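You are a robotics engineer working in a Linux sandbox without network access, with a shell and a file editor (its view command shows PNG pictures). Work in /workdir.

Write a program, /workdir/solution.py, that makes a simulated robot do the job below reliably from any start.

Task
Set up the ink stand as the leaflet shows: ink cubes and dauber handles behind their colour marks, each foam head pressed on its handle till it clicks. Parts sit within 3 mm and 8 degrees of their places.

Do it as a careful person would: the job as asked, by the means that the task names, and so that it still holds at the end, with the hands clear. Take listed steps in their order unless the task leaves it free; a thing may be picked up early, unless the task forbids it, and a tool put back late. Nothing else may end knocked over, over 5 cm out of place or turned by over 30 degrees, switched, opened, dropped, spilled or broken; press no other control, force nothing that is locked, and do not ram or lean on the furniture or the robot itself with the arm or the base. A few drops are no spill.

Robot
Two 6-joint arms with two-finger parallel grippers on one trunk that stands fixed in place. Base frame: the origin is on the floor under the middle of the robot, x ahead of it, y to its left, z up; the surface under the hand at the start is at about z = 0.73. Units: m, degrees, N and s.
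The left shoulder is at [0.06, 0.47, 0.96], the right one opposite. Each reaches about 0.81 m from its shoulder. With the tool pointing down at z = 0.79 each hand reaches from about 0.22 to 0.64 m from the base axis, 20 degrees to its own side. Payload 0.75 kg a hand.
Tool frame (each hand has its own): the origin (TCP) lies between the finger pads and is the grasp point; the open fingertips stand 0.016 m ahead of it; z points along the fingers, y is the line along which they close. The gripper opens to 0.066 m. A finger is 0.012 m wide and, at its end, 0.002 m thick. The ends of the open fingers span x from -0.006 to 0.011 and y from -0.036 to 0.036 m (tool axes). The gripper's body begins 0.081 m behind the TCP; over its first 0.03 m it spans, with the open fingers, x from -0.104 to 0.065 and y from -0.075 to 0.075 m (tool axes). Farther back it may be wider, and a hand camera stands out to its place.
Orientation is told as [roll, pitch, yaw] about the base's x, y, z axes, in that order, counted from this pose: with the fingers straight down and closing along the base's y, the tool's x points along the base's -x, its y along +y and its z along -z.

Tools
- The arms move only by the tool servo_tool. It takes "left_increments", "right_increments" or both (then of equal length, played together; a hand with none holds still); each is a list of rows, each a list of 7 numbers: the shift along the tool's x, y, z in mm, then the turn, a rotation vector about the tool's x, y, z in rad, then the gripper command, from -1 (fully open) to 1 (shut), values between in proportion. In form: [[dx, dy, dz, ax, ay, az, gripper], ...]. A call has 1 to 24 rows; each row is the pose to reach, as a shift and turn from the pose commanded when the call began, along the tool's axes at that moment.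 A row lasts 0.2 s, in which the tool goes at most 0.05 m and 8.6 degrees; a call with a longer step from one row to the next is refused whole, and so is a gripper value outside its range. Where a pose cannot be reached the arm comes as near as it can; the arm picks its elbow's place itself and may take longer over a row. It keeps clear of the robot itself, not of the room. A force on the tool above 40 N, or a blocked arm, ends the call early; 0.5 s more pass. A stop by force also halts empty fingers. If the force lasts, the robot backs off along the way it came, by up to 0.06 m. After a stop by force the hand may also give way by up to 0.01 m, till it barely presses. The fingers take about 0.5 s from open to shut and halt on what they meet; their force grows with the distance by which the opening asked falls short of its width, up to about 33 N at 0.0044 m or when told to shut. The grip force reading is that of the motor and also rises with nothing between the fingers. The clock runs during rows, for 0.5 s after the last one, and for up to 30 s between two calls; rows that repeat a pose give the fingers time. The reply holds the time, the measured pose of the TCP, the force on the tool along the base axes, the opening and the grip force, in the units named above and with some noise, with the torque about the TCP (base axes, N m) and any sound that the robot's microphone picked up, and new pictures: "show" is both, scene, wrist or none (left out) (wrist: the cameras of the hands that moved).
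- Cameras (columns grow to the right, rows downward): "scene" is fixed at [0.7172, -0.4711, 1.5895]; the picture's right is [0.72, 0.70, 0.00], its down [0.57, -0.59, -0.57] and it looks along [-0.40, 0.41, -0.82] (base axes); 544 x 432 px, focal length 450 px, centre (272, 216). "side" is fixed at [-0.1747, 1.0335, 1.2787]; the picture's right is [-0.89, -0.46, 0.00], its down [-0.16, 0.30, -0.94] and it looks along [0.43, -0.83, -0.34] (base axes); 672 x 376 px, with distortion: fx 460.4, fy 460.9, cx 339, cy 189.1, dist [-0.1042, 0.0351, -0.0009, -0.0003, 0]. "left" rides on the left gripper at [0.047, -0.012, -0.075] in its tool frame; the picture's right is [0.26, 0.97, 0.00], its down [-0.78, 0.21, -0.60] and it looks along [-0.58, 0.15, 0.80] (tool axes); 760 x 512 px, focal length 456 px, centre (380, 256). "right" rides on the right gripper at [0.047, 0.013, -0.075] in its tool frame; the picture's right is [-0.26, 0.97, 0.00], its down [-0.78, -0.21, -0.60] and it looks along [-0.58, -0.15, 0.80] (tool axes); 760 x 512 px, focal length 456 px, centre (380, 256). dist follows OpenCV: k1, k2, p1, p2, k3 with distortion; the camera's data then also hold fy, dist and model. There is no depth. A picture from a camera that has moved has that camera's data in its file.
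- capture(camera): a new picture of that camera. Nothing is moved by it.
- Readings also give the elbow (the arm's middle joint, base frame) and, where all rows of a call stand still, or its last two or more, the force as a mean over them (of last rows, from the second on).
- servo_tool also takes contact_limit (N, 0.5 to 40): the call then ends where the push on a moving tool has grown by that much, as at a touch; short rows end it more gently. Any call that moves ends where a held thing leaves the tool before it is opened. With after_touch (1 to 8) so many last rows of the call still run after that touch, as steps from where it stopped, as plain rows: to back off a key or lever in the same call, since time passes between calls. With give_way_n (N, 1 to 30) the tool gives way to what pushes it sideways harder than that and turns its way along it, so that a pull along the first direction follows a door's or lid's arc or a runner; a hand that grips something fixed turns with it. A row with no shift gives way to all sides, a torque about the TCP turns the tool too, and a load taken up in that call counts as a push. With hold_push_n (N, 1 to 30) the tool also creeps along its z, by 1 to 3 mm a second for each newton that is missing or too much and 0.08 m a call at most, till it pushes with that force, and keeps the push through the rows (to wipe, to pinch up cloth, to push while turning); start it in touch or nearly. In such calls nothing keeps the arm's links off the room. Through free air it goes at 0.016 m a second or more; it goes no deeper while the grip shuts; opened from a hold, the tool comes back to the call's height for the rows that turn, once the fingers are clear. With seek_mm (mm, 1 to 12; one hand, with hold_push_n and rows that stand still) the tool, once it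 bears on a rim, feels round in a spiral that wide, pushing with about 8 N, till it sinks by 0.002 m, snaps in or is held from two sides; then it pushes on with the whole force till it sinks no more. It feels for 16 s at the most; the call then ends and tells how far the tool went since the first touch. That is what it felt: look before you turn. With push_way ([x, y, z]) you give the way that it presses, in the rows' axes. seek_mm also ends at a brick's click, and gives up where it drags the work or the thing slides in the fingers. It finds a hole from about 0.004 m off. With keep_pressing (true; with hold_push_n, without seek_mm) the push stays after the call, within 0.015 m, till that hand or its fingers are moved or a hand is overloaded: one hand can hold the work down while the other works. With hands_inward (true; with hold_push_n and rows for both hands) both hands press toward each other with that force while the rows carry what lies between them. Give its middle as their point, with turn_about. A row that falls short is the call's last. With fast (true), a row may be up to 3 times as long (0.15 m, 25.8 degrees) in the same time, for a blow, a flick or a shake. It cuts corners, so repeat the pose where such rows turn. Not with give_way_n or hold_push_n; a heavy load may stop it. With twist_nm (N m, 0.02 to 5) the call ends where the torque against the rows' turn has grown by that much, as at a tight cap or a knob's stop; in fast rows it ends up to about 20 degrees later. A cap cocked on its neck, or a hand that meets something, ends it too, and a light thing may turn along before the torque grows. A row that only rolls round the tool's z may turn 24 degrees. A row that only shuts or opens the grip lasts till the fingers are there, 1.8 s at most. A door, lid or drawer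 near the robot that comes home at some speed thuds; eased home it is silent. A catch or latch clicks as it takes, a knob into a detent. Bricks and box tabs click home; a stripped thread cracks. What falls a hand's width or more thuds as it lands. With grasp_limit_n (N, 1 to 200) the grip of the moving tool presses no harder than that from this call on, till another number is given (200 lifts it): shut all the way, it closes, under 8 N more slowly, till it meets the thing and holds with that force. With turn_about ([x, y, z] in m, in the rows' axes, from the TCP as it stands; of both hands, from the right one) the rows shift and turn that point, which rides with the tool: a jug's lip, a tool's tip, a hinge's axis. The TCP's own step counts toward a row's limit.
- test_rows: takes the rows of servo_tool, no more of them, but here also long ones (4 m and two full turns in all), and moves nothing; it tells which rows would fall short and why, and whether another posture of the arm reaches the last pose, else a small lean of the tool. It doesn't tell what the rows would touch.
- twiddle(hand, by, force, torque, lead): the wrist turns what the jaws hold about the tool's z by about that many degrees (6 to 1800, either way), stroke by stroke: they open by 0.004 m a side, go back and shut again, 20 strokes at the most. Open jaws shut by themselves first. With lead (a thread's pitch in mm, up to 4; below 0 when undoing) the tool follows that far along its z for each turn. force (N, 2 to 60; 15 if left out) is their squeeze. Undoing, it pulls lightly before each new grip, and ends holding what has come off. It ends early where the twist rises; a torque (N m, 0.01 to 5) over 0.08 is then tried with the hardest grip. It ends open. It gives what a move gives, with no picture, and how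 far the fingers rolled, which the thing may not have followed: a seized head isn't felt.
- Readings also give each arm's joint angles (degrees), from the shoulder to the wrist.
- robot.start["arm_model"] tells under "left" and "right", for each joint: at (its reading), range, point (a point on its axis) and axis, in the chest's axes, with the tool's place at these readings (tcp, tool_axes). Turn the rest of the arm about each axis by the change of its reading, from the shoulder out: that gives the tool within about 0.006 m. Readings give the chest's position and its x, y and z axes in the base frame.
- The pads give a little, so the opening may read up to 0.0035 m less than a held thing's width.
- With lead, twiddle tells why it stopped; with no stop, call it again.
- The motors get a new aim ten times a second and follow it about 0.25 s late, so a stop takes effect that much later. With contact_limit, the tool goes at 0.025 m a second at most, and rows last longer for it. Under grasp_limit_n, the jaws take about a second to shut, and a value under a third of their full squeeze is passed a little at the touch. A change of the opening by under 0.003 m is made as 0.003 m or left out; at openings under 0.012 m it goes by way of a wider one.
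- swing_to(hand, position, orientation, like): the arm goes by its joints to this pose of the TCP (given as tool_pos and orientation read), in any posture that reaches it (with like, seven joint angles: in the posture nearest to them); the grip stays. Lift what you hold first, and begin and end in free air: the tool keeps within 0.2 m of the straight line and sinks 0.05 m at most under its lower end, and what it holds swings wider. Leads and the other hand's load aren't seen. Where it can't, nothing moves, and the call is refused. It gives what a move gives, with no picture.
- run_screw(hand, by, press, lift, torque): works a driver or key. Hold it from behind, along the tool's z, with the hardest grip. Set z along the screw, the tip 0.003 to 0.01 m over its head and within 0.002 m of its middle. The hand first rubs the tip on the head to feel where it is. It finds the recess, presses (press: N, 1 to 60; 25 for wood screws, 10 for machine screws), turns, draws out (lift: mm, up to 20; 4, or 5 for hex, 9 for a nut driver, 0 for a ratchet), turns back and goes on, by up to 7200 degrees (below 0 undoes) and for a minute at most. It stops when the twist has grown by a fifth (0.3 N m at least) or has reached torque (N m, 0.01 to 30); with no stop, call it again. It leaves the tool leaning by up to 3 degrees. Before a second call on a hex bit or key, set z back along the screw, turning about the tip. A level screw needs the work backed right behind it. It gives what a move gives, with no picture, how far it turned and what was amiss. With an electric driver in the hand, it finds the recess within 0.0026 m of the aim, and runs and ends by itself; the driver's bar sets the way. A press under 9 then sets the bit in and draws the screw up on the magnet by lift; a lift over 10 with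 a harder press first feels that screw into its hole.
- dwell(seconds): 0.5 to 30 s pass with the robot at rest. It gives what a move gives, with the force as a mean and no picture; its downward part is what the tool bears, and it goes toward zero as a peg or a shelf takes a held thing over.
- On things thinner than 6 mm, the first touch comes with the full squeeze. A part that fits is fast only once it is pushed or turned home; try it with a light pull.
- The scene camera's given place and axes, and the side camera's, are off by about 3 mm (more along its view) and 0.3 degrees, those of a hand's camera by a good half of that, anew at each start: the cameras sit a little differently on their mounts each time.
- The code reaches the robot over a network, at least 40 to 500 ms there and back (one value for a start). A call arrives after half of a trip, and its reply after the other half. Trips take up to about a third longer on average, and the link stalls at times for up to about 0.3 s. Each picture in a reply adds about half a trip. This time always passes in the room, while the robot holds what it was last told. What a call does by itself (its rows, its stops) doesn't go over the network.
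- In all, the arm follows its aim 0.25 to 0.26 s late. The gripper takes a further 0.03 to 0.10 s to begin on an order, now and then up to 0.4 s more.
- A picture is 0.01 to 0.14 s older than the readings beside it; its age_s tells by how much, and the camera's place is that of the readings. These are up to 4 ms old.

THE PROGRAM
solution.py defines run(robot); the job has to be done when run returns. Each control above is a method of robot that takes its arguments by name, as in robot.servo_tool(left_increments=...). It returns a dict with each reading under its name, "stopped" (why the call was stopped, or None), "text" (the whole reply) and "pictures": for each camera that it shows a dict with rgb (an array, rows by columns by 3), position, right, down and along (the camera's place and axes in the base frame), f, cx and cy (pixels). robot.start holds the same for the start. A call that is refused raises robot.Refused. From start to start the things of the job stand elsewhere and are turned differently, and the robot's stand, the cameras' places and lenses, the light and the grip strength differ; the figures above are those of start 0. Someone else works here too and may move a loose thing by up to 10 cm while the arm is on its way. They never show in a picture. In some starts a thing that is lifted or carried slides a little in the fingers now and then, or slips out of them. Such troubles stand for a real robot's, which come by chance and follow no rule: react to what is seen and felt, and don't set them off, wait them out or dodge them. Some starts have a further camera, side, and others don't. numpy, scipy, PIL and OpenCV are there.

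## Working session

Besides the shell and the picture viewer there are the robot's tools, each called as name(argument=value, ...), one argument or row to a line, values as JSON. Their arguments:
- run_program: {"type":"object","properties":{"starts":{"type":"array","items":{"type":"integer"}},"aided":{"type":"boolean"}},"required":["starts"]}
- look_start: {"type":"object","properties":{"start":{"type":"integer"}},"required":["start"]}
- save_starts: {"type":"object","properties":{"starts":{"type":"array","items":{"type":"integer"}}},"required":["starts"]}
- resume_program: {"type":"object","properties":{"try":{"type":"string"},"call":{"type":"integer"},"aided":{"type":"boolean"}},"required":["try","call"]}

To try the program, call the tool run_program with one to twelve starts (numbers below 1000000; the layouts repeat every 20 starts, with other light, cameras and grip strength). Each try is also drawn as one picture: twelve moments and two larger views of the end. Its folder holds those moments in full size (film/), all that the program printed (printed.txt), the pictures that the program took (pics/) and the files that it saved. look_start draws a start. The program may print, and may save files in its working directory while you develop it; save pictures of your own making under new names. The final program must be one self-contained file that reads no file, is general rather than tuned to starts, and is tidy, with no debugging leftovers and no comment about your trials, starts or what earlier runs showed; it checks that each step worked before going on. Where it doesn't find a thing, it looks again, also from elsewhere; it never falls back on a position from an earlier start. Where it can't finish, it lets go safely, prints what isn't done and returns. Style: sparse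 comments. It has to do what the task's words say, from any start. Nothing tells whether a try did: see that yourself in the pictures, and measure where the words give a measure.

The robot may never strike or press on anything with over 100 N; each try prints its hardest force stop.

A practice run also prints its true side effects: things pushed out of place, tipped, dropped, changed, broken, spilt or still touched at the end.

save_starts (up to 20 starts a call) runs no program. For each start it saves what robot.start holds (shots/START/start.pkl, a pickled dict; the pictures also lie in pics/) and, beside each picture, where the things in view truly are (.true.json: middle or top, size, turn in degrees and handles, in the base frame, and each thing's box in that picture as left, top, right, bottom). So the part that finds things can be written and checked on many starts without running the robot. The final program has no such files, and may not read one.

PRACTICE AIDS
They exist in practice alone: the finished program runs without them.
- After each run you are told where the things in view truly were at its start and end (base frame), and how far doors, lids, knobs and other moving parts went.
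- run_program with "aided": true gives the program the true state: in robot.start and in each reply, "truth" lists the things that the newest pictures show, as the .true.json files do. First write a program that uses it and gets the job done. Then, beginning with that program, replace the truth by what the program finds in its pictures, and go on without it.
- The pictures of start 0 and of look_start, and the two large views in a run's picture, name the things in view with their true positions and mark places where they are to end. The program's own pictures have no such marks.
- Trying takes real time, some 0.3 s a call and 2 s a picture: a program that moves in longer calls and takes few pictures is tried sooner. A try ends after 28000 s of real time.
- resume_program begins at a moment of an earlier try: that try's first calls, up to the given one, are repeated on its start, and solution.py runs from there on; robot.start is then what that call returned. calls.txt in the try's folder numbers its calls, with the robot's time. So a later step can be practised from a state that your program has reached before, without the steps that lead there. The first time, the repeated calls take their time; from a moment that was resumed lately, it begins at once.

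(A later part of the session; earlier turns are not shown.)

```bash
cd /workdir && ls && cat build.sh && wc -l src/*.py && cat src/a_core.py
```

```text
build.sh
dev
pics
runs
shots
solution.py
src
start0
v
#!/bin/bash
# ./build.sh [final | runs/NNN_startS/stateK.pkl]
cd /workdir; rm -f dev/RESUME
if [ "$1" = final ]; then cat src/*.py | grep -v '#D$' > solution.py
else cat src/*.py dev/overlay.py > solution.py; [ -n "$1" ] && echo $1 > dev/RESUME; fi
python -c "compile(open('solution.py').read(),'s','exec')"
  329 src/a_core.py
  250 src/b_things.py
  162 src/c_find.py
  187 src/d_hand.py
  240 src/e_plan.py
  146 src/f_scene.py
  480 src/g_job.py
 1794 total
import collections
import contextlib
import copy
import functools
import itertools
import re
from dataclasses import dataclass

import cv2
import numpy as np
from numpy.linalg import norm
from scipy import ndimage
from scipy.optimize import linear_sum_assignment
from scipy.spatial.transform import Rotation

DEG, MM = np.pi / 180, 0.001
EX, EY, EZ = np.eye(3)
DOWN = np.diag([-1.0, 1.0, -1.0])
JOINTS = [0, 1, 3, 4, 5, 6]
GRID = 0.02
MAT_Z = 0.739
OPPONENT = np.array([[0.33, 0.34, 0.33], [1.2, -1.2, 0], [0.6, 0.6, -1.2]], 'f4')


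# ---------------------------------------------------------------- geometry

def rot(w):
    return cv2.Rodrigues(np.asarray(w, float))[0]


def log(R):
    return Rotation.from_matrix(R).as_rotvec()


def unit(v):
    return v / np.maximum(norm(v, axis=-1, keepdims=True), 1e-12)


def pose(p=(0, 0, 0), R=np.eye(3)):
    T = np.eye(4)
    T[:3, :3], T[:3, 3] = R, p
    return T


def flat_pose(x, y, z=0.0, yaw=0.0):
    return pose((x, y, z), rot(EZ * yaw))


def inv(T):
    return pose(-T[:3, :3].T @ T[:3, 3], T[:3, :3].T)


def apply(T, P):
    return np.asarray(P) @ T[:3, :3].T + T[:3, 3]


def shifted(T, d):
    return pose(T[:3, 3] + d, T[:3, :3])


def nudged(T, x):
    return pose(T[:3, 3] + x[:3], rot(x[3:]) @ T[:3, :3])


def diff(A, B):
    return np.r_[A[:3, 3] - B[:3, 3], log(A[:3, :3] @ B[:3, :3].T)]


def yaw_of(T):
    return np.arctan2(T[1, 0], T[0, 0])


def wrap(a, period=2 * np.pi):
    return (a + period / 2) % period - period / 2


def angle(a, b):
    return np.arccos(np.clip(unit(a) @ unit(b), -1, 1))


def turn_onto(a, b):
    return rot(unit(np.cross(a, b) + 1e-10 * EX) * angle(a, b))


def robust(e, scale):
    return 1 / (1 + (e / scale) ** 2) ** 2


class Chain:
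    def __init__(self, start, side):
        model = start['arm_model'][side]
        chest = np.array([0, 0, start['chest position'][2]])
        self.at = np.radians(model['at'])[JOINTS]
        self.limits = np.radians(model['range'])[JOINTS]
        self.points = np.array(model['point'])[JOINTS] + chest
        self.axes = unit(np.array(model['axis'])[JOINTS])
        axes = Rotation.from_matrix(np.array(model['tool_axes']).T).as_matrix()
        self.tool = pose(np.array(model['tcp']) + chest, axes)
        self.shoulder = self.points[1]
        self.hand_length = norm(self.tool[:3, 3] - self.points[4])

    def frames(self, q):
        R, t, axes, points = np.eye(3), np.zeros(3), np.empty((6, 3)), np.empty((6, 3))
        for i in range(6):
            axes[i], points[i] = R @ self.axes[i], R @ self.points[i] + t
            R = R @ rot(self.axes[i] * (q[i] - self.at[i]))
            t = points[i] - R @ self.points[i]
        return pose(t, R) @ self.tool, axes, points

    def fk(self, q):
        return self.frames(q)[0]

    def jacobian(self, q):
        T, axes, points = self.frames(q)
        return T, np.vstack([np.cross(axes, T[:3, 3] - points).T, axes.T])

    def ik(self, T, q):
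        q = np.array(q, float)
        for _ in range(50):
            now, J = self.jacobian(q)
            e = diff(T, now)
            if np.abs(e).max() < 2e-6:
                return q
            step = np.linalg.solve(J.T @ J + 1e-6 * np.eye(6), J.T @ e)
            q += step * min(1, 0.35 / np.abs(step).max())
        return None


# ---------------------------------------------------------------- pictures

def camera_pose(pic):
    axes = np.array([pic['right'], pic['down'], pic['along']]).T
    return pose(pic['position'], Rotation.from_matrix(axes).as_matrix())


class View:
    """A picture with the pose T of its camera in the mat's frame (z = 0 on the mat)."""

    def __init__(self, pic, T):
        self.rgb, self.T = np.ascontiguousarray(pic['rgb']), T
        self.f, self.centre = pic['f'], np.array([pic['cx'], pic['cy']]) - 0.5
        self.image = cv2.GaussianBlur(self.rgb.astype('f4') @ OPPONENT.T, (0, 0), 0.8)
        self.hidden, self.chroma = np.zeros(self.rgb.shape[:2], bool), None

    @property
    def eye(self):
        return self.T[:3, 3]

    def at(self, T):
        other = copy.copy(self)
        other.T = T
        return other

    def local_rays(self, uv):
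        return np.c_[(np.atleast_2d(uv) - self.centre) / self.f, np.ones(len(np.atleast_2d(uv)))]

    def project(self, P):
        C = (np.asarray(P) - self.eye) @ self.T[:3, :3]
        return C[..., :2] / np.maximum(C[..., 2:], 1e-3) * self.f + self.centre

    def on_plane(self, uv, z):
        d = self.local_rays(uv) @ self.T[:3, :3].T
        return self.eye + d * (z - self.eye[2]) / np.minimum(d[:, 2:], -1e-3)

    def sample(self, uv, image=None):
        image = self.image if image is None else image
        uv = np.asarray(uv, 'f4')
        flat = uv.reshape(-1, 1, 2) if uv.ndim < 3 else uv
        out = cv2.remap(image, flat, None, cv2.INTER_LINEAR, borderMode=cv2.BORDER_REPLICATE)
        return out.reshape(uv.shape[:-1] + image.shape[2:])

    def sees(self, uv, margin=4):
        h, w = self.hidden.shape
        u, v = uv[..., 0], uv[..., 1]
        inside = (u > margin) & (u < w - 1 - margin) & (v > margin) & (v < h - 1 - margin)
        return inside & ~self.hidden[np.clip(v + 0.5, 0, h - 1).astype(int),
                                     np.clip(u + 0.5, 0, w - 1).astype(int)]


def grid_ridges(view):
    """Points and normals of the thin bright lines on the grey mat."""
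    G = cv2.GaussianBlur(np.log(view.rgb.astype('f4').mean(2) + 10), (0, 0), 1.2)
    gx, gy = (cv2.Sobel(G, cv2.CV_32F, *o) / 8 for o in ((1, 0), (0, 1)))
    xx, xy, yy = (cv2.Sobel(G, cv2.CV_32F, *o) / 4 for o in ((2, 0), (1, 1), (0, 2)))
    low = (xx + yy) / 2 - np.hypot((xx - yy) / 2, xy)
    w = np.maximum(-low, 0) * (xx + yy < 0)
    th = np.arctan2(cv2.GaussianBlur(-2 * xy * w, (0, 0), 2.5),
                    cv2.GaussianBlur((yy - xx) * w, (0, 0), 2.5)) / 2
    nx, ny = np.cos(th), np.sin(th)
    bend = xx * nx * nx + 2 * xy * nx * ny + yy * ny * ny
    t = -(gx * nx + gy * ny) / np.minimum(bend, -1e-6)
    r, g, b = cv2.split(cv2.medianBlur(view.rgb, 7).astype('f4'))
    grey = (r < 1.3 * b) & (r > 0.62 * b) & (np.abs(2 * g / (r + b + 1) - 1) < 0.12) & (g > 35) & (g < 225)
    ok = cv2.erode((grey & ~view.hidden).astype('u1'), np.ones((5, 5), 'u1'), borderValue=0) > 0
    ok &= (bend < -0.005) & (bend < 0.8 * low) & (np.abs(t * nx) < 0.55) & (np.abs(t * ny) < 0.55)
    v, u = np.nonzero(ok)
    n = np.c_[nx[ok], ny[ok]]
    uv = np.c_[u, v] + t[ok][:, None] * n
    if len(uv) == 0:
        return uv, n
    keep = np.linspace(0, len(uv) - 1, min(len(uv), 30000)).astype(int)
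    uv, n = uv[keep], n[keep]
    before, at, after = (view.sample(uv + k * n, G) for k in (-4, 0, 4))
    lo, hi = at - np.maximum(before, after), at - np.minimum(before, after)
    keep = (lo > 0.018) & (lo > 0.4 * hi)
    return uv[keep], n[keep]


def line_planes(view, uv, n):
    return unit(np.cross(view.local_rays(uv), np.c_[-n[:, 1], n[:, 0], np.zeros(len(n))]))


def refine_on_grid(view, uv, n, T, prior, info, scales):
    """Camera pose that puts the ridge points on grid lines: (pose, information, share, count)."""
    rays, planes = view.local_rays(uv), line_planes(view, uv, n)
    M = planes @ T[:3, :3].T
    across = (np.abs(M[:, 1]) >= np.abs(M[:, 0])).astype(int)
    keep = (np.abs(M[:, :2]).min(1) < 0.09) & ((rays @ T[2, :3]) < -0.3)
    rays, across = rays[keep], across[keep]
    if len(rays) < 60:
        return None
    i, E = np.arange(len(rays)), np.eye(3)[across]
    for scale in scales:
        d = rays @ T[:3, :3].T
        s = (d[:, :2] / -d[:, 2:])[i, across]
        slope = (E + s[:, None] * EZ) / -d[:, 2:]
        pixel = T[2, 3] * norm((slope @ T[:3, :3])[:, :2], axis=1) / view.f
        e = wrap(T[:2, 3][across] + T[2, 3] * s, GRID) / pixel
        J = np.c_[E + s[:, None] * EZ, T[2, 3] * np.cross(d, slope)] / pixel[:, None]
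        Jw = J * robust(e, scale)[:, None] * 0.5
        T = nudged(T, np.linalg.solve(Jw.T @ J + info, info @ diff(prior, T) - Jw.T @ e))
    return T, Jw.T @ J, np.mean(np.abs(e) < 1), np.sum(np.abs(e) < 1)


def search_grid(view, uv, n, T):
    """Lock onto the grid from a pose that may be off by several degrees."""
    if len(uv) < 400:
        return None
    planes, R = line_planes(view, uv, n), T[:3, :3]
    line = np.cross(planes @ R.T, EZ)
    R = rot(-EZ * np.angle(np.exp(4j * np.arctan2(line[:, 1], line[:, 0])).sum()) / 4) @ R
    for scale in (0.15, 0.1, 0.07, 0.05, 0.035, 0.035, 0.025, 0.025):
        M = planes @ R.T
        E = np.eye(3)[(np.abs(M[:, 1]) < np.abs(M[:, 0])).astype(int)]
        e, J = (M * E).sum(1), np.cross(M, E)
        Jw = J * robust(e, scale)[:, None]
        R = rot(-np.linalg.solve(Jw.T @ J + 0.1 * np.eye(3), Jw.T @ e)) @ R
    keep = np.nonzero((np.abs(e) < 0.08) & (view.local_rays(uv) @ R[2] < -0.3))[0]
    if len(keep) < 300:
        return None
    keep = keep[np.linspace(0, len(keep) - 1, 700).astype(int)]
    rays, across = view.local_rays(uv[keep]), E[keep, 0].astype(int)
    heights = T[2, 3] + np.arange(-0.024, 0.025, 0.002)
    best = (0, None)
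    for a in np.arange(-3, 3.1, 0.5) * DEG:
        for b in np.arange(-3, 3.1, 0.5) * DEG:
            Q = rot((a, b, 0)) @ R
            d = rays @ Q.T
            s = (d[:, :2] / -d[:, 2:])[np.arange(len(d)), across]
            sums = np.exp(2j * np.pi / GRID * heights[:, None] * s) @ np.eye(2)[across]
            k = np.abs(sums).sum(1).argmax()
            if np.abs(sums[k]).sum() > best[0]:
                xy = T[:2, 3] + wrap(-np.angle(sums[k]) / (2 * np.pi) * GRID - T[:2, 3], GRID)
                best = np.abs(sums[k]).sum(), pose((*xy, heights[k]), Q)
    return refine_on_grid(view, uv, n, best[1], best[1], np.eye(6), (3, 2, 1.5, 1, 0.7, 0.5, 0.5))


class Calibration:
    """True tool and camera poses in the mat's frame from the joint readings.

    x: joint offsets (6), shift and turn of the arm's foot (6), of the camera's mount (6)."""
    PRIOR = np.r_[np.array([0.01, 0.7, 0.7, 4, 2.5, 4]) * DEG, 0.05, 0.05, 0.008, 0.3 * DEG, 0.3 * DEG,
                  10 * DEG, [0.002] * 3, [0.2 * DEG] * 3]
    PLAY = np.diag(np.r_[[0.0007] * 3, [0.17 * DEG] * 3] ** 2)

    def __init__(self, chain, mount):
        self.chain, self.nominal_mount = chain, mount
        self.x, self.P = np.zeros(18), np.diag(self.PRIOR ** 2)
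        self.count = 0

    def foot(self, x=None):
        x = self.x if x is None else x
        return pose(x[6:9] + self.chain.shoulder - EZ * MAT_Z, rot(x[9:12])) @ pose(-self.chain.shoulder)

    def mount(self, x=None):
        return nudged(self.nominal_mount, (self.x if x is None else x)[12:])

    def tool(self, q, x=None):
        x = self.x if x is None else x
        return self.foot(x) @ self.chain.fk(q + x[:6])

    def joints(self, T, near):
        q = self.chain.ik(inv(self.foot()) @ T, near + self.x[:6])
        return None if q is None else q - self.x[:6]

    def camera(self, q, x=None):
        x = self.x if x is None else x
        T = self.tool(q, x) @ self.mount(x)
        return T, np.array([diff(self.tool(q, y) @ self.mount(y), T) for y in x + 1e-5 * np.eye(18)]).T / 1e-5

    def learn(self, q, seen, info):
        x, noise = self.x, self.PLAY + np.linalg.inv(info + np.eye(6))
        for _ in range(3 if self.count < 6 else 1):
            T, H = self.camera(q, x)
            K = self.P @ H.T @ np.linalg.inv(H @ self.P @ H.T + noise)
            x = self.x + K @ (diff(seen, T) + H @ (x - self.x))
        self.x, self.P = x, self.P - K @ H @ self.P
        self.count += 1

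    def locate(self, view, q, learn=True):
        """Set the view's pose and its uncertainty from the readings and the mat's grid."""
        T, H = self.camera(q)
        spread = H @ self.P @ H.T + self.PLAY
        info = np.linalg.inv(spread)
        view.T, view.info, view.locked = T, info, False
        uv, n = grid_ridges(view)
        fit = None
        if self.count >= 2 and len(uv):
            fit = refine_on_grid(view, uv, n, T, T, info, (8, 6, 4, 3, 2, 1.5, 1, 0.7, 0.5, 0.5))
        if (fit is None or fit[2] < 0.8) and self.count < 8:
            fit = search_grid(view, uv, n, T)
        if fit is None or fit[2] < 0.7 or fit[3] < 150:
            return
        options = [shifted(fit[0], (i * GRID, j * GRID, 0)) for i in (-1, 0, 1) for j in (-1, 0, 1)]
        misfits = [diff(o, T) @ info @ diff(o, T) for o in options]
        if min(misfits) < 150:
            view.T, view.info, view.locked = options[np.argmin(misfits)], info + fit[1], True
            if learn and fit[3] > 600 and min(misfits) < 60:
                self.learn(q, view.T, fit[1])
```

```bash
cd /workdir && cat src/b_things.py src/c_find.py
```

```text
# ---------------------------------------------------------------- shapes (in mm)

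def box(x, y, z0, z1, length, width):
    return x, y, (z0 + z1) / 2, length / 2, width / 2, (z1 - z0) / 2, 0


def rod(x, y, z0, z1, radius):
    return x, y, (z0 + z1) / 2, radius, radius, (z1 - z0) / 2, 1


def line(a, b, step=3.0, inset=1.5):
    """Edge samples as rows of point and tangent."""
    a, d = np.array(a, float), np.subtract(b, a, dtype=float)
    t = np.linspace(inset, norm(d) - inset, max(2, int(norm(d) / step + 0.01)))
    return np.c_[a + t[:, None] * unit(d), np.tile(unit(d), (len(t), 1))]


def frame(x, y, z, length, width, step=3.0, inset=1.5):
    corners = [(x + i * length / 2, y + j * width / 2, z) for i, j in ((1, 1), (-1, 1), (-1, -1), (1, -1))]
    return np.vstack([line(corners[k - 1], corners[k], step, inset) for k in range(4)])


def ring(x, y, z, radius, step=2.0):
    a = np.linspace(0, 2 * np.pi, int(2 * np.pi * radius / step), endpoint=False)
    return np.c_[x + radius * np.cos(a), y + radius * np.sin(a), z + 0 * a, -np.sin(a), np.cos(a), 0 * a]


def flanks(eye, x, y, z0, z1, radius):
    d = eye[:2] - (x, y)
    if norm(d) < 1.2 * radius:
        return np.zeros((0, 6))
    sides = np.arctan2(d[1], d[0]) + np.array([-1, 1]) * np.arccos(radius / norm(d))
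    feet = np.c_[x + radius * np.cos(sides), y + radius * np.sin(sides)]
    return np.vstack([line((*p, z0), (*p, z1), 2.0, 1.0) for p in feet])


def dome(eye, z, radius, height):
    scale = np.array([radius, radius, height])
    d = (eye - EZ * z) / scale
    edge = ring(0, 0, 1 / norm(d), np.sqrt(1 - 1 / (d @ d)), 0.12).reshape(-1, 3) @ turn_onto(EZ, d).T
    edge = (edge * scale).reshape(-1, 6) + (0, 0, z, 0, 0, 0)
    return edge[edge[:, 2] > z]


class Shape:
    def __init__(self, name, solids, edges, period=0.0, rods=(), domes=(), paint=()):
        self.name, self.period, self.rods, self.domes = name, period, rods, domes
        self.edges, self.paint = np.vstack(edges), np.array(paint) * MM
        solids = np.array(solids, float)
        self.centres, self.halves, self.round = solids[:, :3] * MM, solids[:, 3:6] * MM, solids[:, 6] > 0
        self.low, self.high = (self.centres - self.halves).min(0), (self.centres + self.halves).max(0)
        self.corners = np.array(list(itertools.product(*zip(self.low, self.high))))

    def outline(self, eye):
        rows = np.vstack([self.edges] + [flanks(eye / MM, *r) for r in self.rods]
                         + [dome(eye / MM, *d) for d in self.domes])
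        return rows[:, :3] * MM, rows[:, 3:]

    def distance(self, P):
        d = np.abs(P[..., None, :] - self.centres)
        d[..., self.round, :2] = norm(d[..., self.round, :2], axis=-1, keepdims=True) * (1, 0)
        d -= self.halves
        return (norm(np.maximum(d, 0), axis=-1) + np.minimum(d.max(-1), 0)).min(-1)


COLOURS = ('red', 'orange', 'yellow', 'green', 'blue', 'purple')
SLOTS = 46.0 * (np.arange(6) - 2.5)
PINS = (-148.0, 148.0)
RAIL_Y, POCKET_Y, MARK_Y = 36.0, -24.0, -50.8
FLOOR, DECK, POST, PIN_TOP = 18.0, 24.8, 36.0, 53.0
RAIL_HEIGHT, COLLAR, PEG_TOP = 12.0, 66.0, 71.5

BASE = Shape(
    'base',
    [box(0, 0, 0, FLOOR, 320, 120), box(0, -30.5, FLOOR, DECK, 320, 59)]
    + [rod(x, RAIL_Y, FLOOR, POST, 8) for x in PINS] + [rod(x, RAIL_Y, POST, PIN_TOP, 4) for x in PINS],
    [frame(0, 0, 0, 319.7, 119.7, 6), frame(0, -30.4, DECK, 319.7, 59, 6)]
    + [line((-160, 59.9, 17.8), (160, 59.9, 17.8), 6)] + [line((x, 0, 17.8), (x, 60, 17.8)) for x in (-159.9, 159.9)]
    + [frame(x, POCKET_Y, DECK, 33.6, 33.6) for x in SLOTS] + [frame(x, MARK_Y, DECK, 32.3, 10.6, 3, 4) for x in SLOTS]
    + [ring(x, RAIL_Y, z, r) for x in PINS for z, r in ((FLOOR, 7.9), (POST, 7.9), (PIN_TOP, 2.6))],
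    2 * np.pi, rods=[(x, RAIL_Y, *r) for x in PINS for r in ((FLOOR, POST, 7.9), (POST, PIN_TOP - 2, 3.9))])
RAIL = Shape(
    'rail', [box(0, 0, 0, RAIL_HEIGHT, 320, 32)],
    [frame(0, 0, z, 319.8, 31.8, 4) for z in (0, 11.8)]
    + [ring(x, 0, 11.8, 9.3) for x in SLOTS] + [ring(x, 0, 11.8, 4.6) for x in PINS], np.pi)
HANDLE = Shape(
    'handle', [rod(0, 0, 0, 58, 8.5), rod(0, 0, 58, 62, 10), rod(0, 0, 62, COLLAR, 12), rod(0, 0, COLLAR, PEG_TOP, 4)],
    [ring(0, 0, z, r, 1.7) for z, r in ((1.6, 8.5), (36.2, 8.5), (COLLAR, 12.05), (COLLAR, 3.95), (PEG_TOP, 2.8))],
    rods=[(0, 0, 2, 57, 8.5), (0, 0, COLLAR, PEG_TOP - 1, 3.95)],
    paint=np.vstack([ring(0, 0, z, 8.5)[:, :3] for z in (40, 44, 48, 52)]))
HEAD = Shape(
    'head', [rod(0, 0, 0, 8.7, 13.3), rod(0, 0, 8.7, 17, 12.9), rod(0, 0, 17, 21, 9.8), rod(0, 0, 21, 23.5, 5)],
    [ring(0, 0, 0, 13.65), ring(0, 0, 9, 13.1, 1.5)], rods=[(0, 0, 0, 9, 13.65)], domes=[(15, 13.2, 9.25)],
    paint=np.vstack([ring(0, 0, z, r)[:, :3] for z, r in ((15, 13.2), (19, 11.9), (22, 8.6))]))
CUBE = Shape(
    'cube', [box(0, 0, 0, 23, 31.6, 31.6)],
    [frame(0, 0, z, s, s, 2.5, 3) for z, s in ((1.5, 32.1), (12, 31.5), (22.4, 32), (23.2, 27.5), (23.2, 23.45))]
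    + [line((x, y, 2), (x, y, 21)) for x in (-15.6, 15.6) for y in (-15.6, 15.6)], np.pi / 2,
    paint=np.vstack([frame(0, 0, z, s, s, 3, 3)[:, :3] for z, s in ((17, 32), (23.2, 19))]))


class Thing:
    def __init__(self, shape, T, colour=None):
        self.shape, self.T, self.colour = shape, T, colour
        self.seated, self.paint, self.score, self.proud = False, None, 0.0, 0.0

    def __str__(self):
        return self.shape.name if self.colour is None else f'{COLOURS[self.colour]} {self.shape.name}'

    @property
    def middle(self):
        return apply(self.T, (self.shape.low + self.shape.high) / 2)

    @property
    def corners(self):
        return apply(self.T, self.shape.corners)

    def distance(self, P, within=0.0):
        """Signed distance of points; those farther off than `within` only get that much."""
        L = apply(inv(self.T), P)
        near = ((L > self.shape.low - within) & (L < self.shape.high + within)).all(-1)
        d = np.full(L.shape[:-1], within)
        d[near] = np.minimum(self.shape.distance(L[near]), within)
        return d


# Convex pieces of a finger in the tool frame, as (x, inner y, outer y, z), y counted from the opening.
FINGER = MM * np.array([
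    [(-2, 0, 1.5, 16), (8, 0, 2, 16.5), (21, 4, 26, -43), (-30, 9.5, 24, -50), (-24.5, 6, 24, -61.5)],
    [(15, 4, 20, -35), (26, 4.5, 25, -44), (29, 4.5, 25, -52.5), (23, 4.5, 24, -62.5), (-24, 6, 24, -62)],
    [(20.5, 4.5, 25, -61.5), (19.5, 4.5, 26, -72), (0, 4.5, 24, -75), (-20, 6, 24, -75), (-20, 6, 24, -61)]])


def finger_mask(view, mount, width, margin):
    view, mask = view.at(mount), np.zeros(view.hidden.shape, 'u1')
    for piece in FINGER:
        for side in (-1, 1):
            P = np.vstack([np.c_[piece[:, 0], side * (width / 2 + piece[:, k]), piece[:, 3]] for k in (1, 2)])
            cv2.fillConvexPoly(mask, cv2.convexHull(view.project(P).astype('i4')), 1)
    return cv2.dilate(mask, cv2.getStructuringElement(cv2.MORPH_ELLIPSE, (2 * margin + 1,) * 2)) > 0


# ---------------------------------------------------------------- fitting shapes to pictures

STEPS = MM * np.r_[1.5, 3, np.arange(5, 30, 3), np.arange(32, 170, 5)]


def unhidden(view, W, things):
    along = W[:, None] + STEPS[:, None] * unit(view.eye - W)[:, None]
    free = np.ones(len(W), bool)
    if len(W):
        low, high = along.min((0, 1)), along.max((0, 1))
        for thing in things:
            if (thing.corners.max(0) > low).all() and (thing.corners.min(0) < high).all():
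                free &= thing.distance(along).min(-1) > -0.3 * MM
    return free


def in_sight(view, W, things):
    ok = view.sees(view.project(W))
    ok[ok] = unhidden(view, W[ok], things)
    return ok


def visible_edges(thing, view, things, test=in_sight):
    P, D = thing.shape.outline(apply(inv(thing.T), view.eye))
    ok = test(view, apply(thing.T, P), {thing, *things})
    return P[ok], D[ok]


def edge_geometry(view, T, P, D):
    """World points, their pixels, the edges' normals in the picture and pixels per metre across them."""
    W = apply(T, P)
    N = np.cross(W - view.eye, D @ T[:3, :3].T)
    n = N @ view.T[:3, :2]
    gain = N / (norm(n, axis=1) * ((W - view.eye) @ view.T[:3, 2]) / view.f + 1e-15)[:, None]
    return W, view.project(W), unit(n), gain


def contrast(a, b):
    s = norm(a - b, axis=-1)
    return s * s / (s * s + 14 ** 2)


def square(span, step):
    k = np.arange(-span, span + step / 2, step)
    return np.array([(x, y, 0) for x in k for y in k])


def search(thing, views, things, shifts, turns=(0.0,), width=1.2, axis=EZ):
    """Of these shifts and turns, take the one with which the thing's edges meet the most contrast."""
    edges = [(view, *visible_edges(thing, view, things, unhidden)) for view in views]
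    best = -np.inf, thing.T
    for turn in turns:
        T, score = nudged(thing.T, np.r_[0, 0, 0, turn * axis]), np.zeros(len(shifts))
        for view, P, D in edges:
            if len(P):
                every = slice(None, None, len(P) // 200 + 1)
                W, _, n, _ = edge_geometry(view, T, P[every], D[every])
                uv = view.project(W + shifts[:, None])
                found = contrast(view.sample(uv + width * n), view.sample(uv - width * n))
                score += every.step * (view.sees(uv) * (found - 0.3)).sum(1)
        best = max(best, (score.max(), shifted(T, shifts[score.argmax()])), key=lambda b: b[0])
    thing.T = best[1]


def edge_offsets(view, uv, n, reach):
    """Offset of the likeliest edge along each normal, and its contrast."""
    s = np.arange(-reach - 1.5, reach + 1.6, 0.5)
    profile = view.sample(uv[:, None] + s[:, None] * n[:, None])
    slope, s = norm(profile[:, 4:] - profile[:, :-4], axis=-1), s[2:-2]
    peak = (slope[:, 1:-1] >= slope[:, :-2]) & (slope[:, 1:-1] > slope[:, 2:])
    strength = peak * contrast(slope[:, 1:-1, None], 0)
    k = (strength * np.sqrt(slope[:, 1:-1]) * np.exp(-2 * (s[1:-1] / reach) ** 2)).argmax(1)
    a, b, c = (slope[np.arange(len(k)), k + i] for i in range(3))
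    return s[k + 1] + 0.25 * np.clip((a - c) / np.minimum(a - 2 * b + c, -1e-6), -1, 1), strength[np.arange(len(k)), k]


def stiffness(shift, turn, R=np.eye(3), arm=np.zeros(3)):
    """Information matrix of a pose known within these spreads (mm, degrees), along the axes R, at the end of an arm."""
    A = np.kron(np.eye(2), R.T) @ np.block([[np.eye(3), np.cross(arm, np.eye(3))], [np.zeros((3, 3)), np.eye(3)]])
    spread = np.maximum(np.r_[np.broadcast_to(shift, 3) * MM, np.broadcast_to(turn, 3) * DEG], 1e-6)
    return A.T @ np.diag(spread ** -2) @ A


LEVEL = stiffness((20, 20, 0), (0, 0, 17))


def fit(thing, views, things, info=LEVEL, reach=0.0025):
    """Refine the thing's pose on the edges in the views; gives the share of edges found, and their number."""
    prior = thing.T
    for k, share in enumerate((1, 0.7, 0.45, 0.25, 0.1, 0)):
        if k % 3 == 0:
            edges = [(view, *visible_edges(thing, view, things)) for view in views]
        rows = [np.zeros((0, 9))]
        for view, P, D in edges:
            if len(P):
                W, uv, n, gain = edge_geometry(view, thing.T, P, D)
                pixels = np.clip(np.round(share * reach * view.f / np.median(norm(W - view.eye, axis=1))), 2, 14)
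                rows.append(np.c_[gain, np.cross(W - thing.T[:3, 3], gain),
                                  np.transpose(edge_offsets(view, uv, n, pixels)), np.full(len(W), pixels)])
        rows = np.vstack(rows)
        J, (e, strength, pixels), x = rows[:, :6], rows[:, 6:].T, np.zeros(6)
        for _ in range(3):
            Jw = J * (strength * robust(e - J @ x, 0.7 * pixels))[:, None]
            x = np.linalg.solve(Jw.T @ J + info, Jw.T @ e + info @ diff(prior, thing.T))
        thing.T = nudged(thing.T, x)
    return np.sum(strength * robust(e - J @ x, 2.0)) / max(len(e), 1), len(e)


# ---------------------------------------------------------------- finding things

HUES = np.array([26, 52, 78, 147, 247, 318]) * DEG
HUE_SPREADS = np.array([11, 10, 11, 22, 22, 20]) * DEG
VIVID = np.array([0.35, 0.72, 0.6, 0.2, 0.25, 0.25])
TABLE = -0.009


def chroma(view):
    """Hue and saturation of each pixel as a complex number, with the mat as grey."""
    if view.chroma is None:
        r, g, b = cv2.split(np.log(cv2.GaussianBlur(view.rgb.astype('f4'), (0, 0), 1.0) + 8))
        c = (r - g) + 1j * ((r + g) / 2 - b)
        grey = c[(np.abs(c) < 0.22) & (g > 4.3) & (g < 5.3) & ~view.hidden]
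        view.chroma = c - (np.median(grey.real) + 1j * np.median(grey.imag) if len(grey) > 3000 else 0)
    return view.chroma


def nearest_colour(c):
    return np.abs(wrap(np.angle(c)[..., None] - HUES.astype('f4'))).argmin(-1)


def hue_misfit(c, colour):
    return (wrap(np.angle(c) - HUES[colour]) / HUE_SPREADS[colour]) ** 2


def patches(view, mask, least):
    mask = cv2.morphologyEx((mask & ~view.hidden).astype('u1'), cv2.MORPH_OPEN, np.ones((3, 3), 'u1'))
    count, labels, stats, middles = cv2.connectedComponentsWithStats(mask)
    return [(stats[k, 4], middles[k], labels, k) for k in range(1, count) if stats[k, 4] >= least]


def colour_spots(view):
    """(area, colour, pixel) of each vivid patch."""
    c = chroma(view)
    colour = nearest_colour(c)
    vivid = np.abs(c) > VIVID[colour]
    return [(area, k, uv) for k in range(6) for area, uv, *_ in patches(view, vivid & (colour == k), 40)]


def paint(thing, views, things):
    """Median chroma of the thing's painted faces, if they are in plain sight."""
    W, seen, sound = apply(thing.T, thing.shape.paint), [np.zeros(0)], [np.zeros(0, bool)]
    steps = STEPS[:10, None]
    for view in views:
        plain = (thing.distance(W + steps[..., None] * unit(view.eye - W), 0.01) > 0.27 * steps - MM).all(0)
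        u, v = np.round(view.project(W[plain & in_sight(view, W, things)])).astype(int).T
        seen.append(chroma(view)[v, u])
        sound.append(view.rgb[v, u].max(-1) < 250)
    seen, sound = np.concatenate(seen), np.concatenate(sound)
    seen = seen[sound] if sound.sum() >= 8 else seen
    return np.median(seen.real) + 1j * np.median(seen.imag) if len(seen) >= 6 else None


def facing(views, point, margin=-20):
    return [view for view in views if view.sees(view.project(point), margin)]


def find_base(views):
    """Two colour marks at the right distance give a guess, which the edges must bear out."""
    guesses = []
    for view in views:
        marks = [(k, view.on_plane(uv, DECK * MM)[0]) for _, k, uv in colour_spots(view)]
        for (i, a), (j, b) in itertools.permutations(marks, 2):
            if i < j and abs(norm(b - a) - (SLOTS[j] - SLOTS[i]) * MM) < 0.003:
                T = flat_pose(*a[:2], 0, np.arctan2(*(b - a)[1::-1])) @ pose((-SLOTS[i] * MM, -MARK_Y * MM, 0))
                guesses.append(T)
    votes = [sum(norm(diff(T, other) * (1, 1, 1, 0, 0, 0.1)) < 0.008 for other in guesses) for T in guesses]
    for k in np.argsort(votes)[::-1][:12]:
        base = Thing(BASE, guesses[k])
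        search(base, views, [], square(0.005, 0.00125), np.arange(-3, 3.1, 0.75) * DEG, 1.5)
        quality, count = fit(base, views, [])
        if quality > 0.58 and count > 250:
            return base
    return None


def find_rail(views, things):
    best = 0.62, None
    strips = []
    for view in views:
        c = chroma(view)
        brown = (np.abs(np.angle(c) - 50 * DEG) < 9 * DEG) & (np.abs(np.abs(c) - 0.55) < 0.3)
        strips += [(area, view, labels, k) for area, _, labels, k in patches(view, brown, 1500)]
    for _, view, labels, k in sorted(strips, key=lambda s: -s[0])[:10]:
        P = view.on_plane(np.argwhere(labels == k)[::7, ::-1], RAIL_HEIGHT * MM)
        (x, y), (a, b), turn = cv2.minAreaRect(P[:, :2].astype('f4'))
        if not (0.02 < min(a, b) < 0.05 and 0.06 < max(a, b) < 0.36):
            continue
        rail = Thing(RAIL, flat_pose(x, y, 0, (turn + 90 * (b > a)) * DEG))
        search(rail, [view], things, square(0.008, 0.002)[:, :2] @ [rail.T[:3, 1], 3 * rail.T[:3, 0]],
               np.arange(-3, 3.1, 1) * DEG, 2.5)
        search(rail, views, things, np.arange(-0.15, 0.15, 0.001)[:, None] * rail.T[:3, 0], width=2)
        search(rail, views, things, square(0.004, 0.001), np.arange(-2, 2.1, 0.5) * DEG)
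        quality, count = fit(rail, views, things)
        if count > 200 and quality > best[0]:
            best = quality, rail
    return best[1]


# Ways to lie on a flat top: shape, pose, symmetry about the vertical, height of the telling edges.
UPRIGHT = [(HANDLE, np.eye(4), 0, COLLAR * MM), (HEAD, np.eye(4), 0, 0.011), (CUBE, np.eye(4), np.pi / 2, 0.023)]


def edge_map(views, cells):
    """The views' edges, cast on a level grid, as complex numbers with twice the angle of their normal."""
    total, weight = np.zeros(cells.shape[:2], 'c8'), np.full(cells.shape[:2], 0.3, 'f4')
    for view in views:
        coarse = np.argwhere(view.sees(view.project(cells[::8, ::8]))) * 8
        if len(coarse):
            part = tuple(slice(max(a - 8, 0), b + 8) for a, b in zip(coarse.min(0), coarse.max(0)))
            uv = view.project(cells[part])
            seen, image = view.sees(uv), view.sample(uv)
            s = ((cv2.Sobel(image, cv2.CV_32F, 0, 1) + 1j * cv2.Sobel(image, cv2.CV_32F, 1, 0)) ** 2).sum(-1)
            total[part] += seen * s / (np.abs(s) + 70 ** 2)
            weight[part] += seen
    return total / weight


def likely_poses(rest, level, views, area, things, count):
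    shape, T, period, height = rest
    cells = np.stack(np.meshgrid(*(np.arange(a, b, MM) for a, b in area), [level + height], indexing='ij'), -1)[:, :, 0]
    edges, yaws, maps = edge_map(views, cells), np.arange(0, max(period, 1e-6), 6 * DEG), []
    P, D = shape.outline(apply(inv(T), EZ))
    top = np.abs(apply(T, P)[:, 2] - height) < (0.006 if period else 0.0025)
    for yaw in yaws:
        turned, kernel = flat_pose(0, 0, 0, yaw) @ T, np.zeros((91, 91), 'c8')
        along = D[top] @ turned[:2, :3].T @ (1, 1j)
        np.add.at(kernel, tuple(np.round(apply(turned, P[top])[:, :2] / MM + 45).astype(int).T), -along ** 2 / top.sum())
        maps.append(cv2.filter2D(edges.real, -1, kernel.real) + cv2.filter2D(edges.imag, -1, kernel.imag))
    score = np.max(maps, 0)
    peaks = np.argwhere((score == ndimage.maximum_filter(score, 13)) & (score > 0.08))
    for thing in things:
        peaks = peaks[thing.distance(cells[tuple(peaks.T)] * (1, 1, 0) + EZ * (level + 0.008), 0.007) > 0.006]
    return [flat_pose(*cells[i, j, :2], level, yaws[np.argmax([m[i, j] for m in maps])]) @ T
            for i, j in sorted(peaks, key=lambda p: -score[tuple(p)])[:count]]


def rate(part, views, things):
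    views = facing(views, part.middle)
    quality, count = fit(part, views, things)
    part.paint = paint(part, views, [t for t in things if t is not part])
    vivid = 0.8 if part.paint is None else min(1, 0.4 + abs(part.paint) / 0.4)
    part.score = quality * vivid * min(1, 0.5 + count / 120)
    return part.score


def overlap(a, b):
    return min(a.distance(apply(b.T, b.shape.centres), 0.02).min(), b.distance(apply(a.T, a.shape.centres), 0.02).min()) < 0.008


def find_parts(views, things, rests, area, count, level=0.0):
    """Loose parts in the area besides the known things, the surest first."""
    tries = [Thing(rest[0], T) for rest in rests for T in likely_poses(rest, level, views, area, things, count)]
    found = []
    for part in sorted(tries, key=lambda part: -rate(part, views, things)):
        if part.score > 0.4 and not any(overlap(part, other) for other in things + found):
            if rate(part, views, things + found) > 0.5:
                found.append(part)
    return found
```

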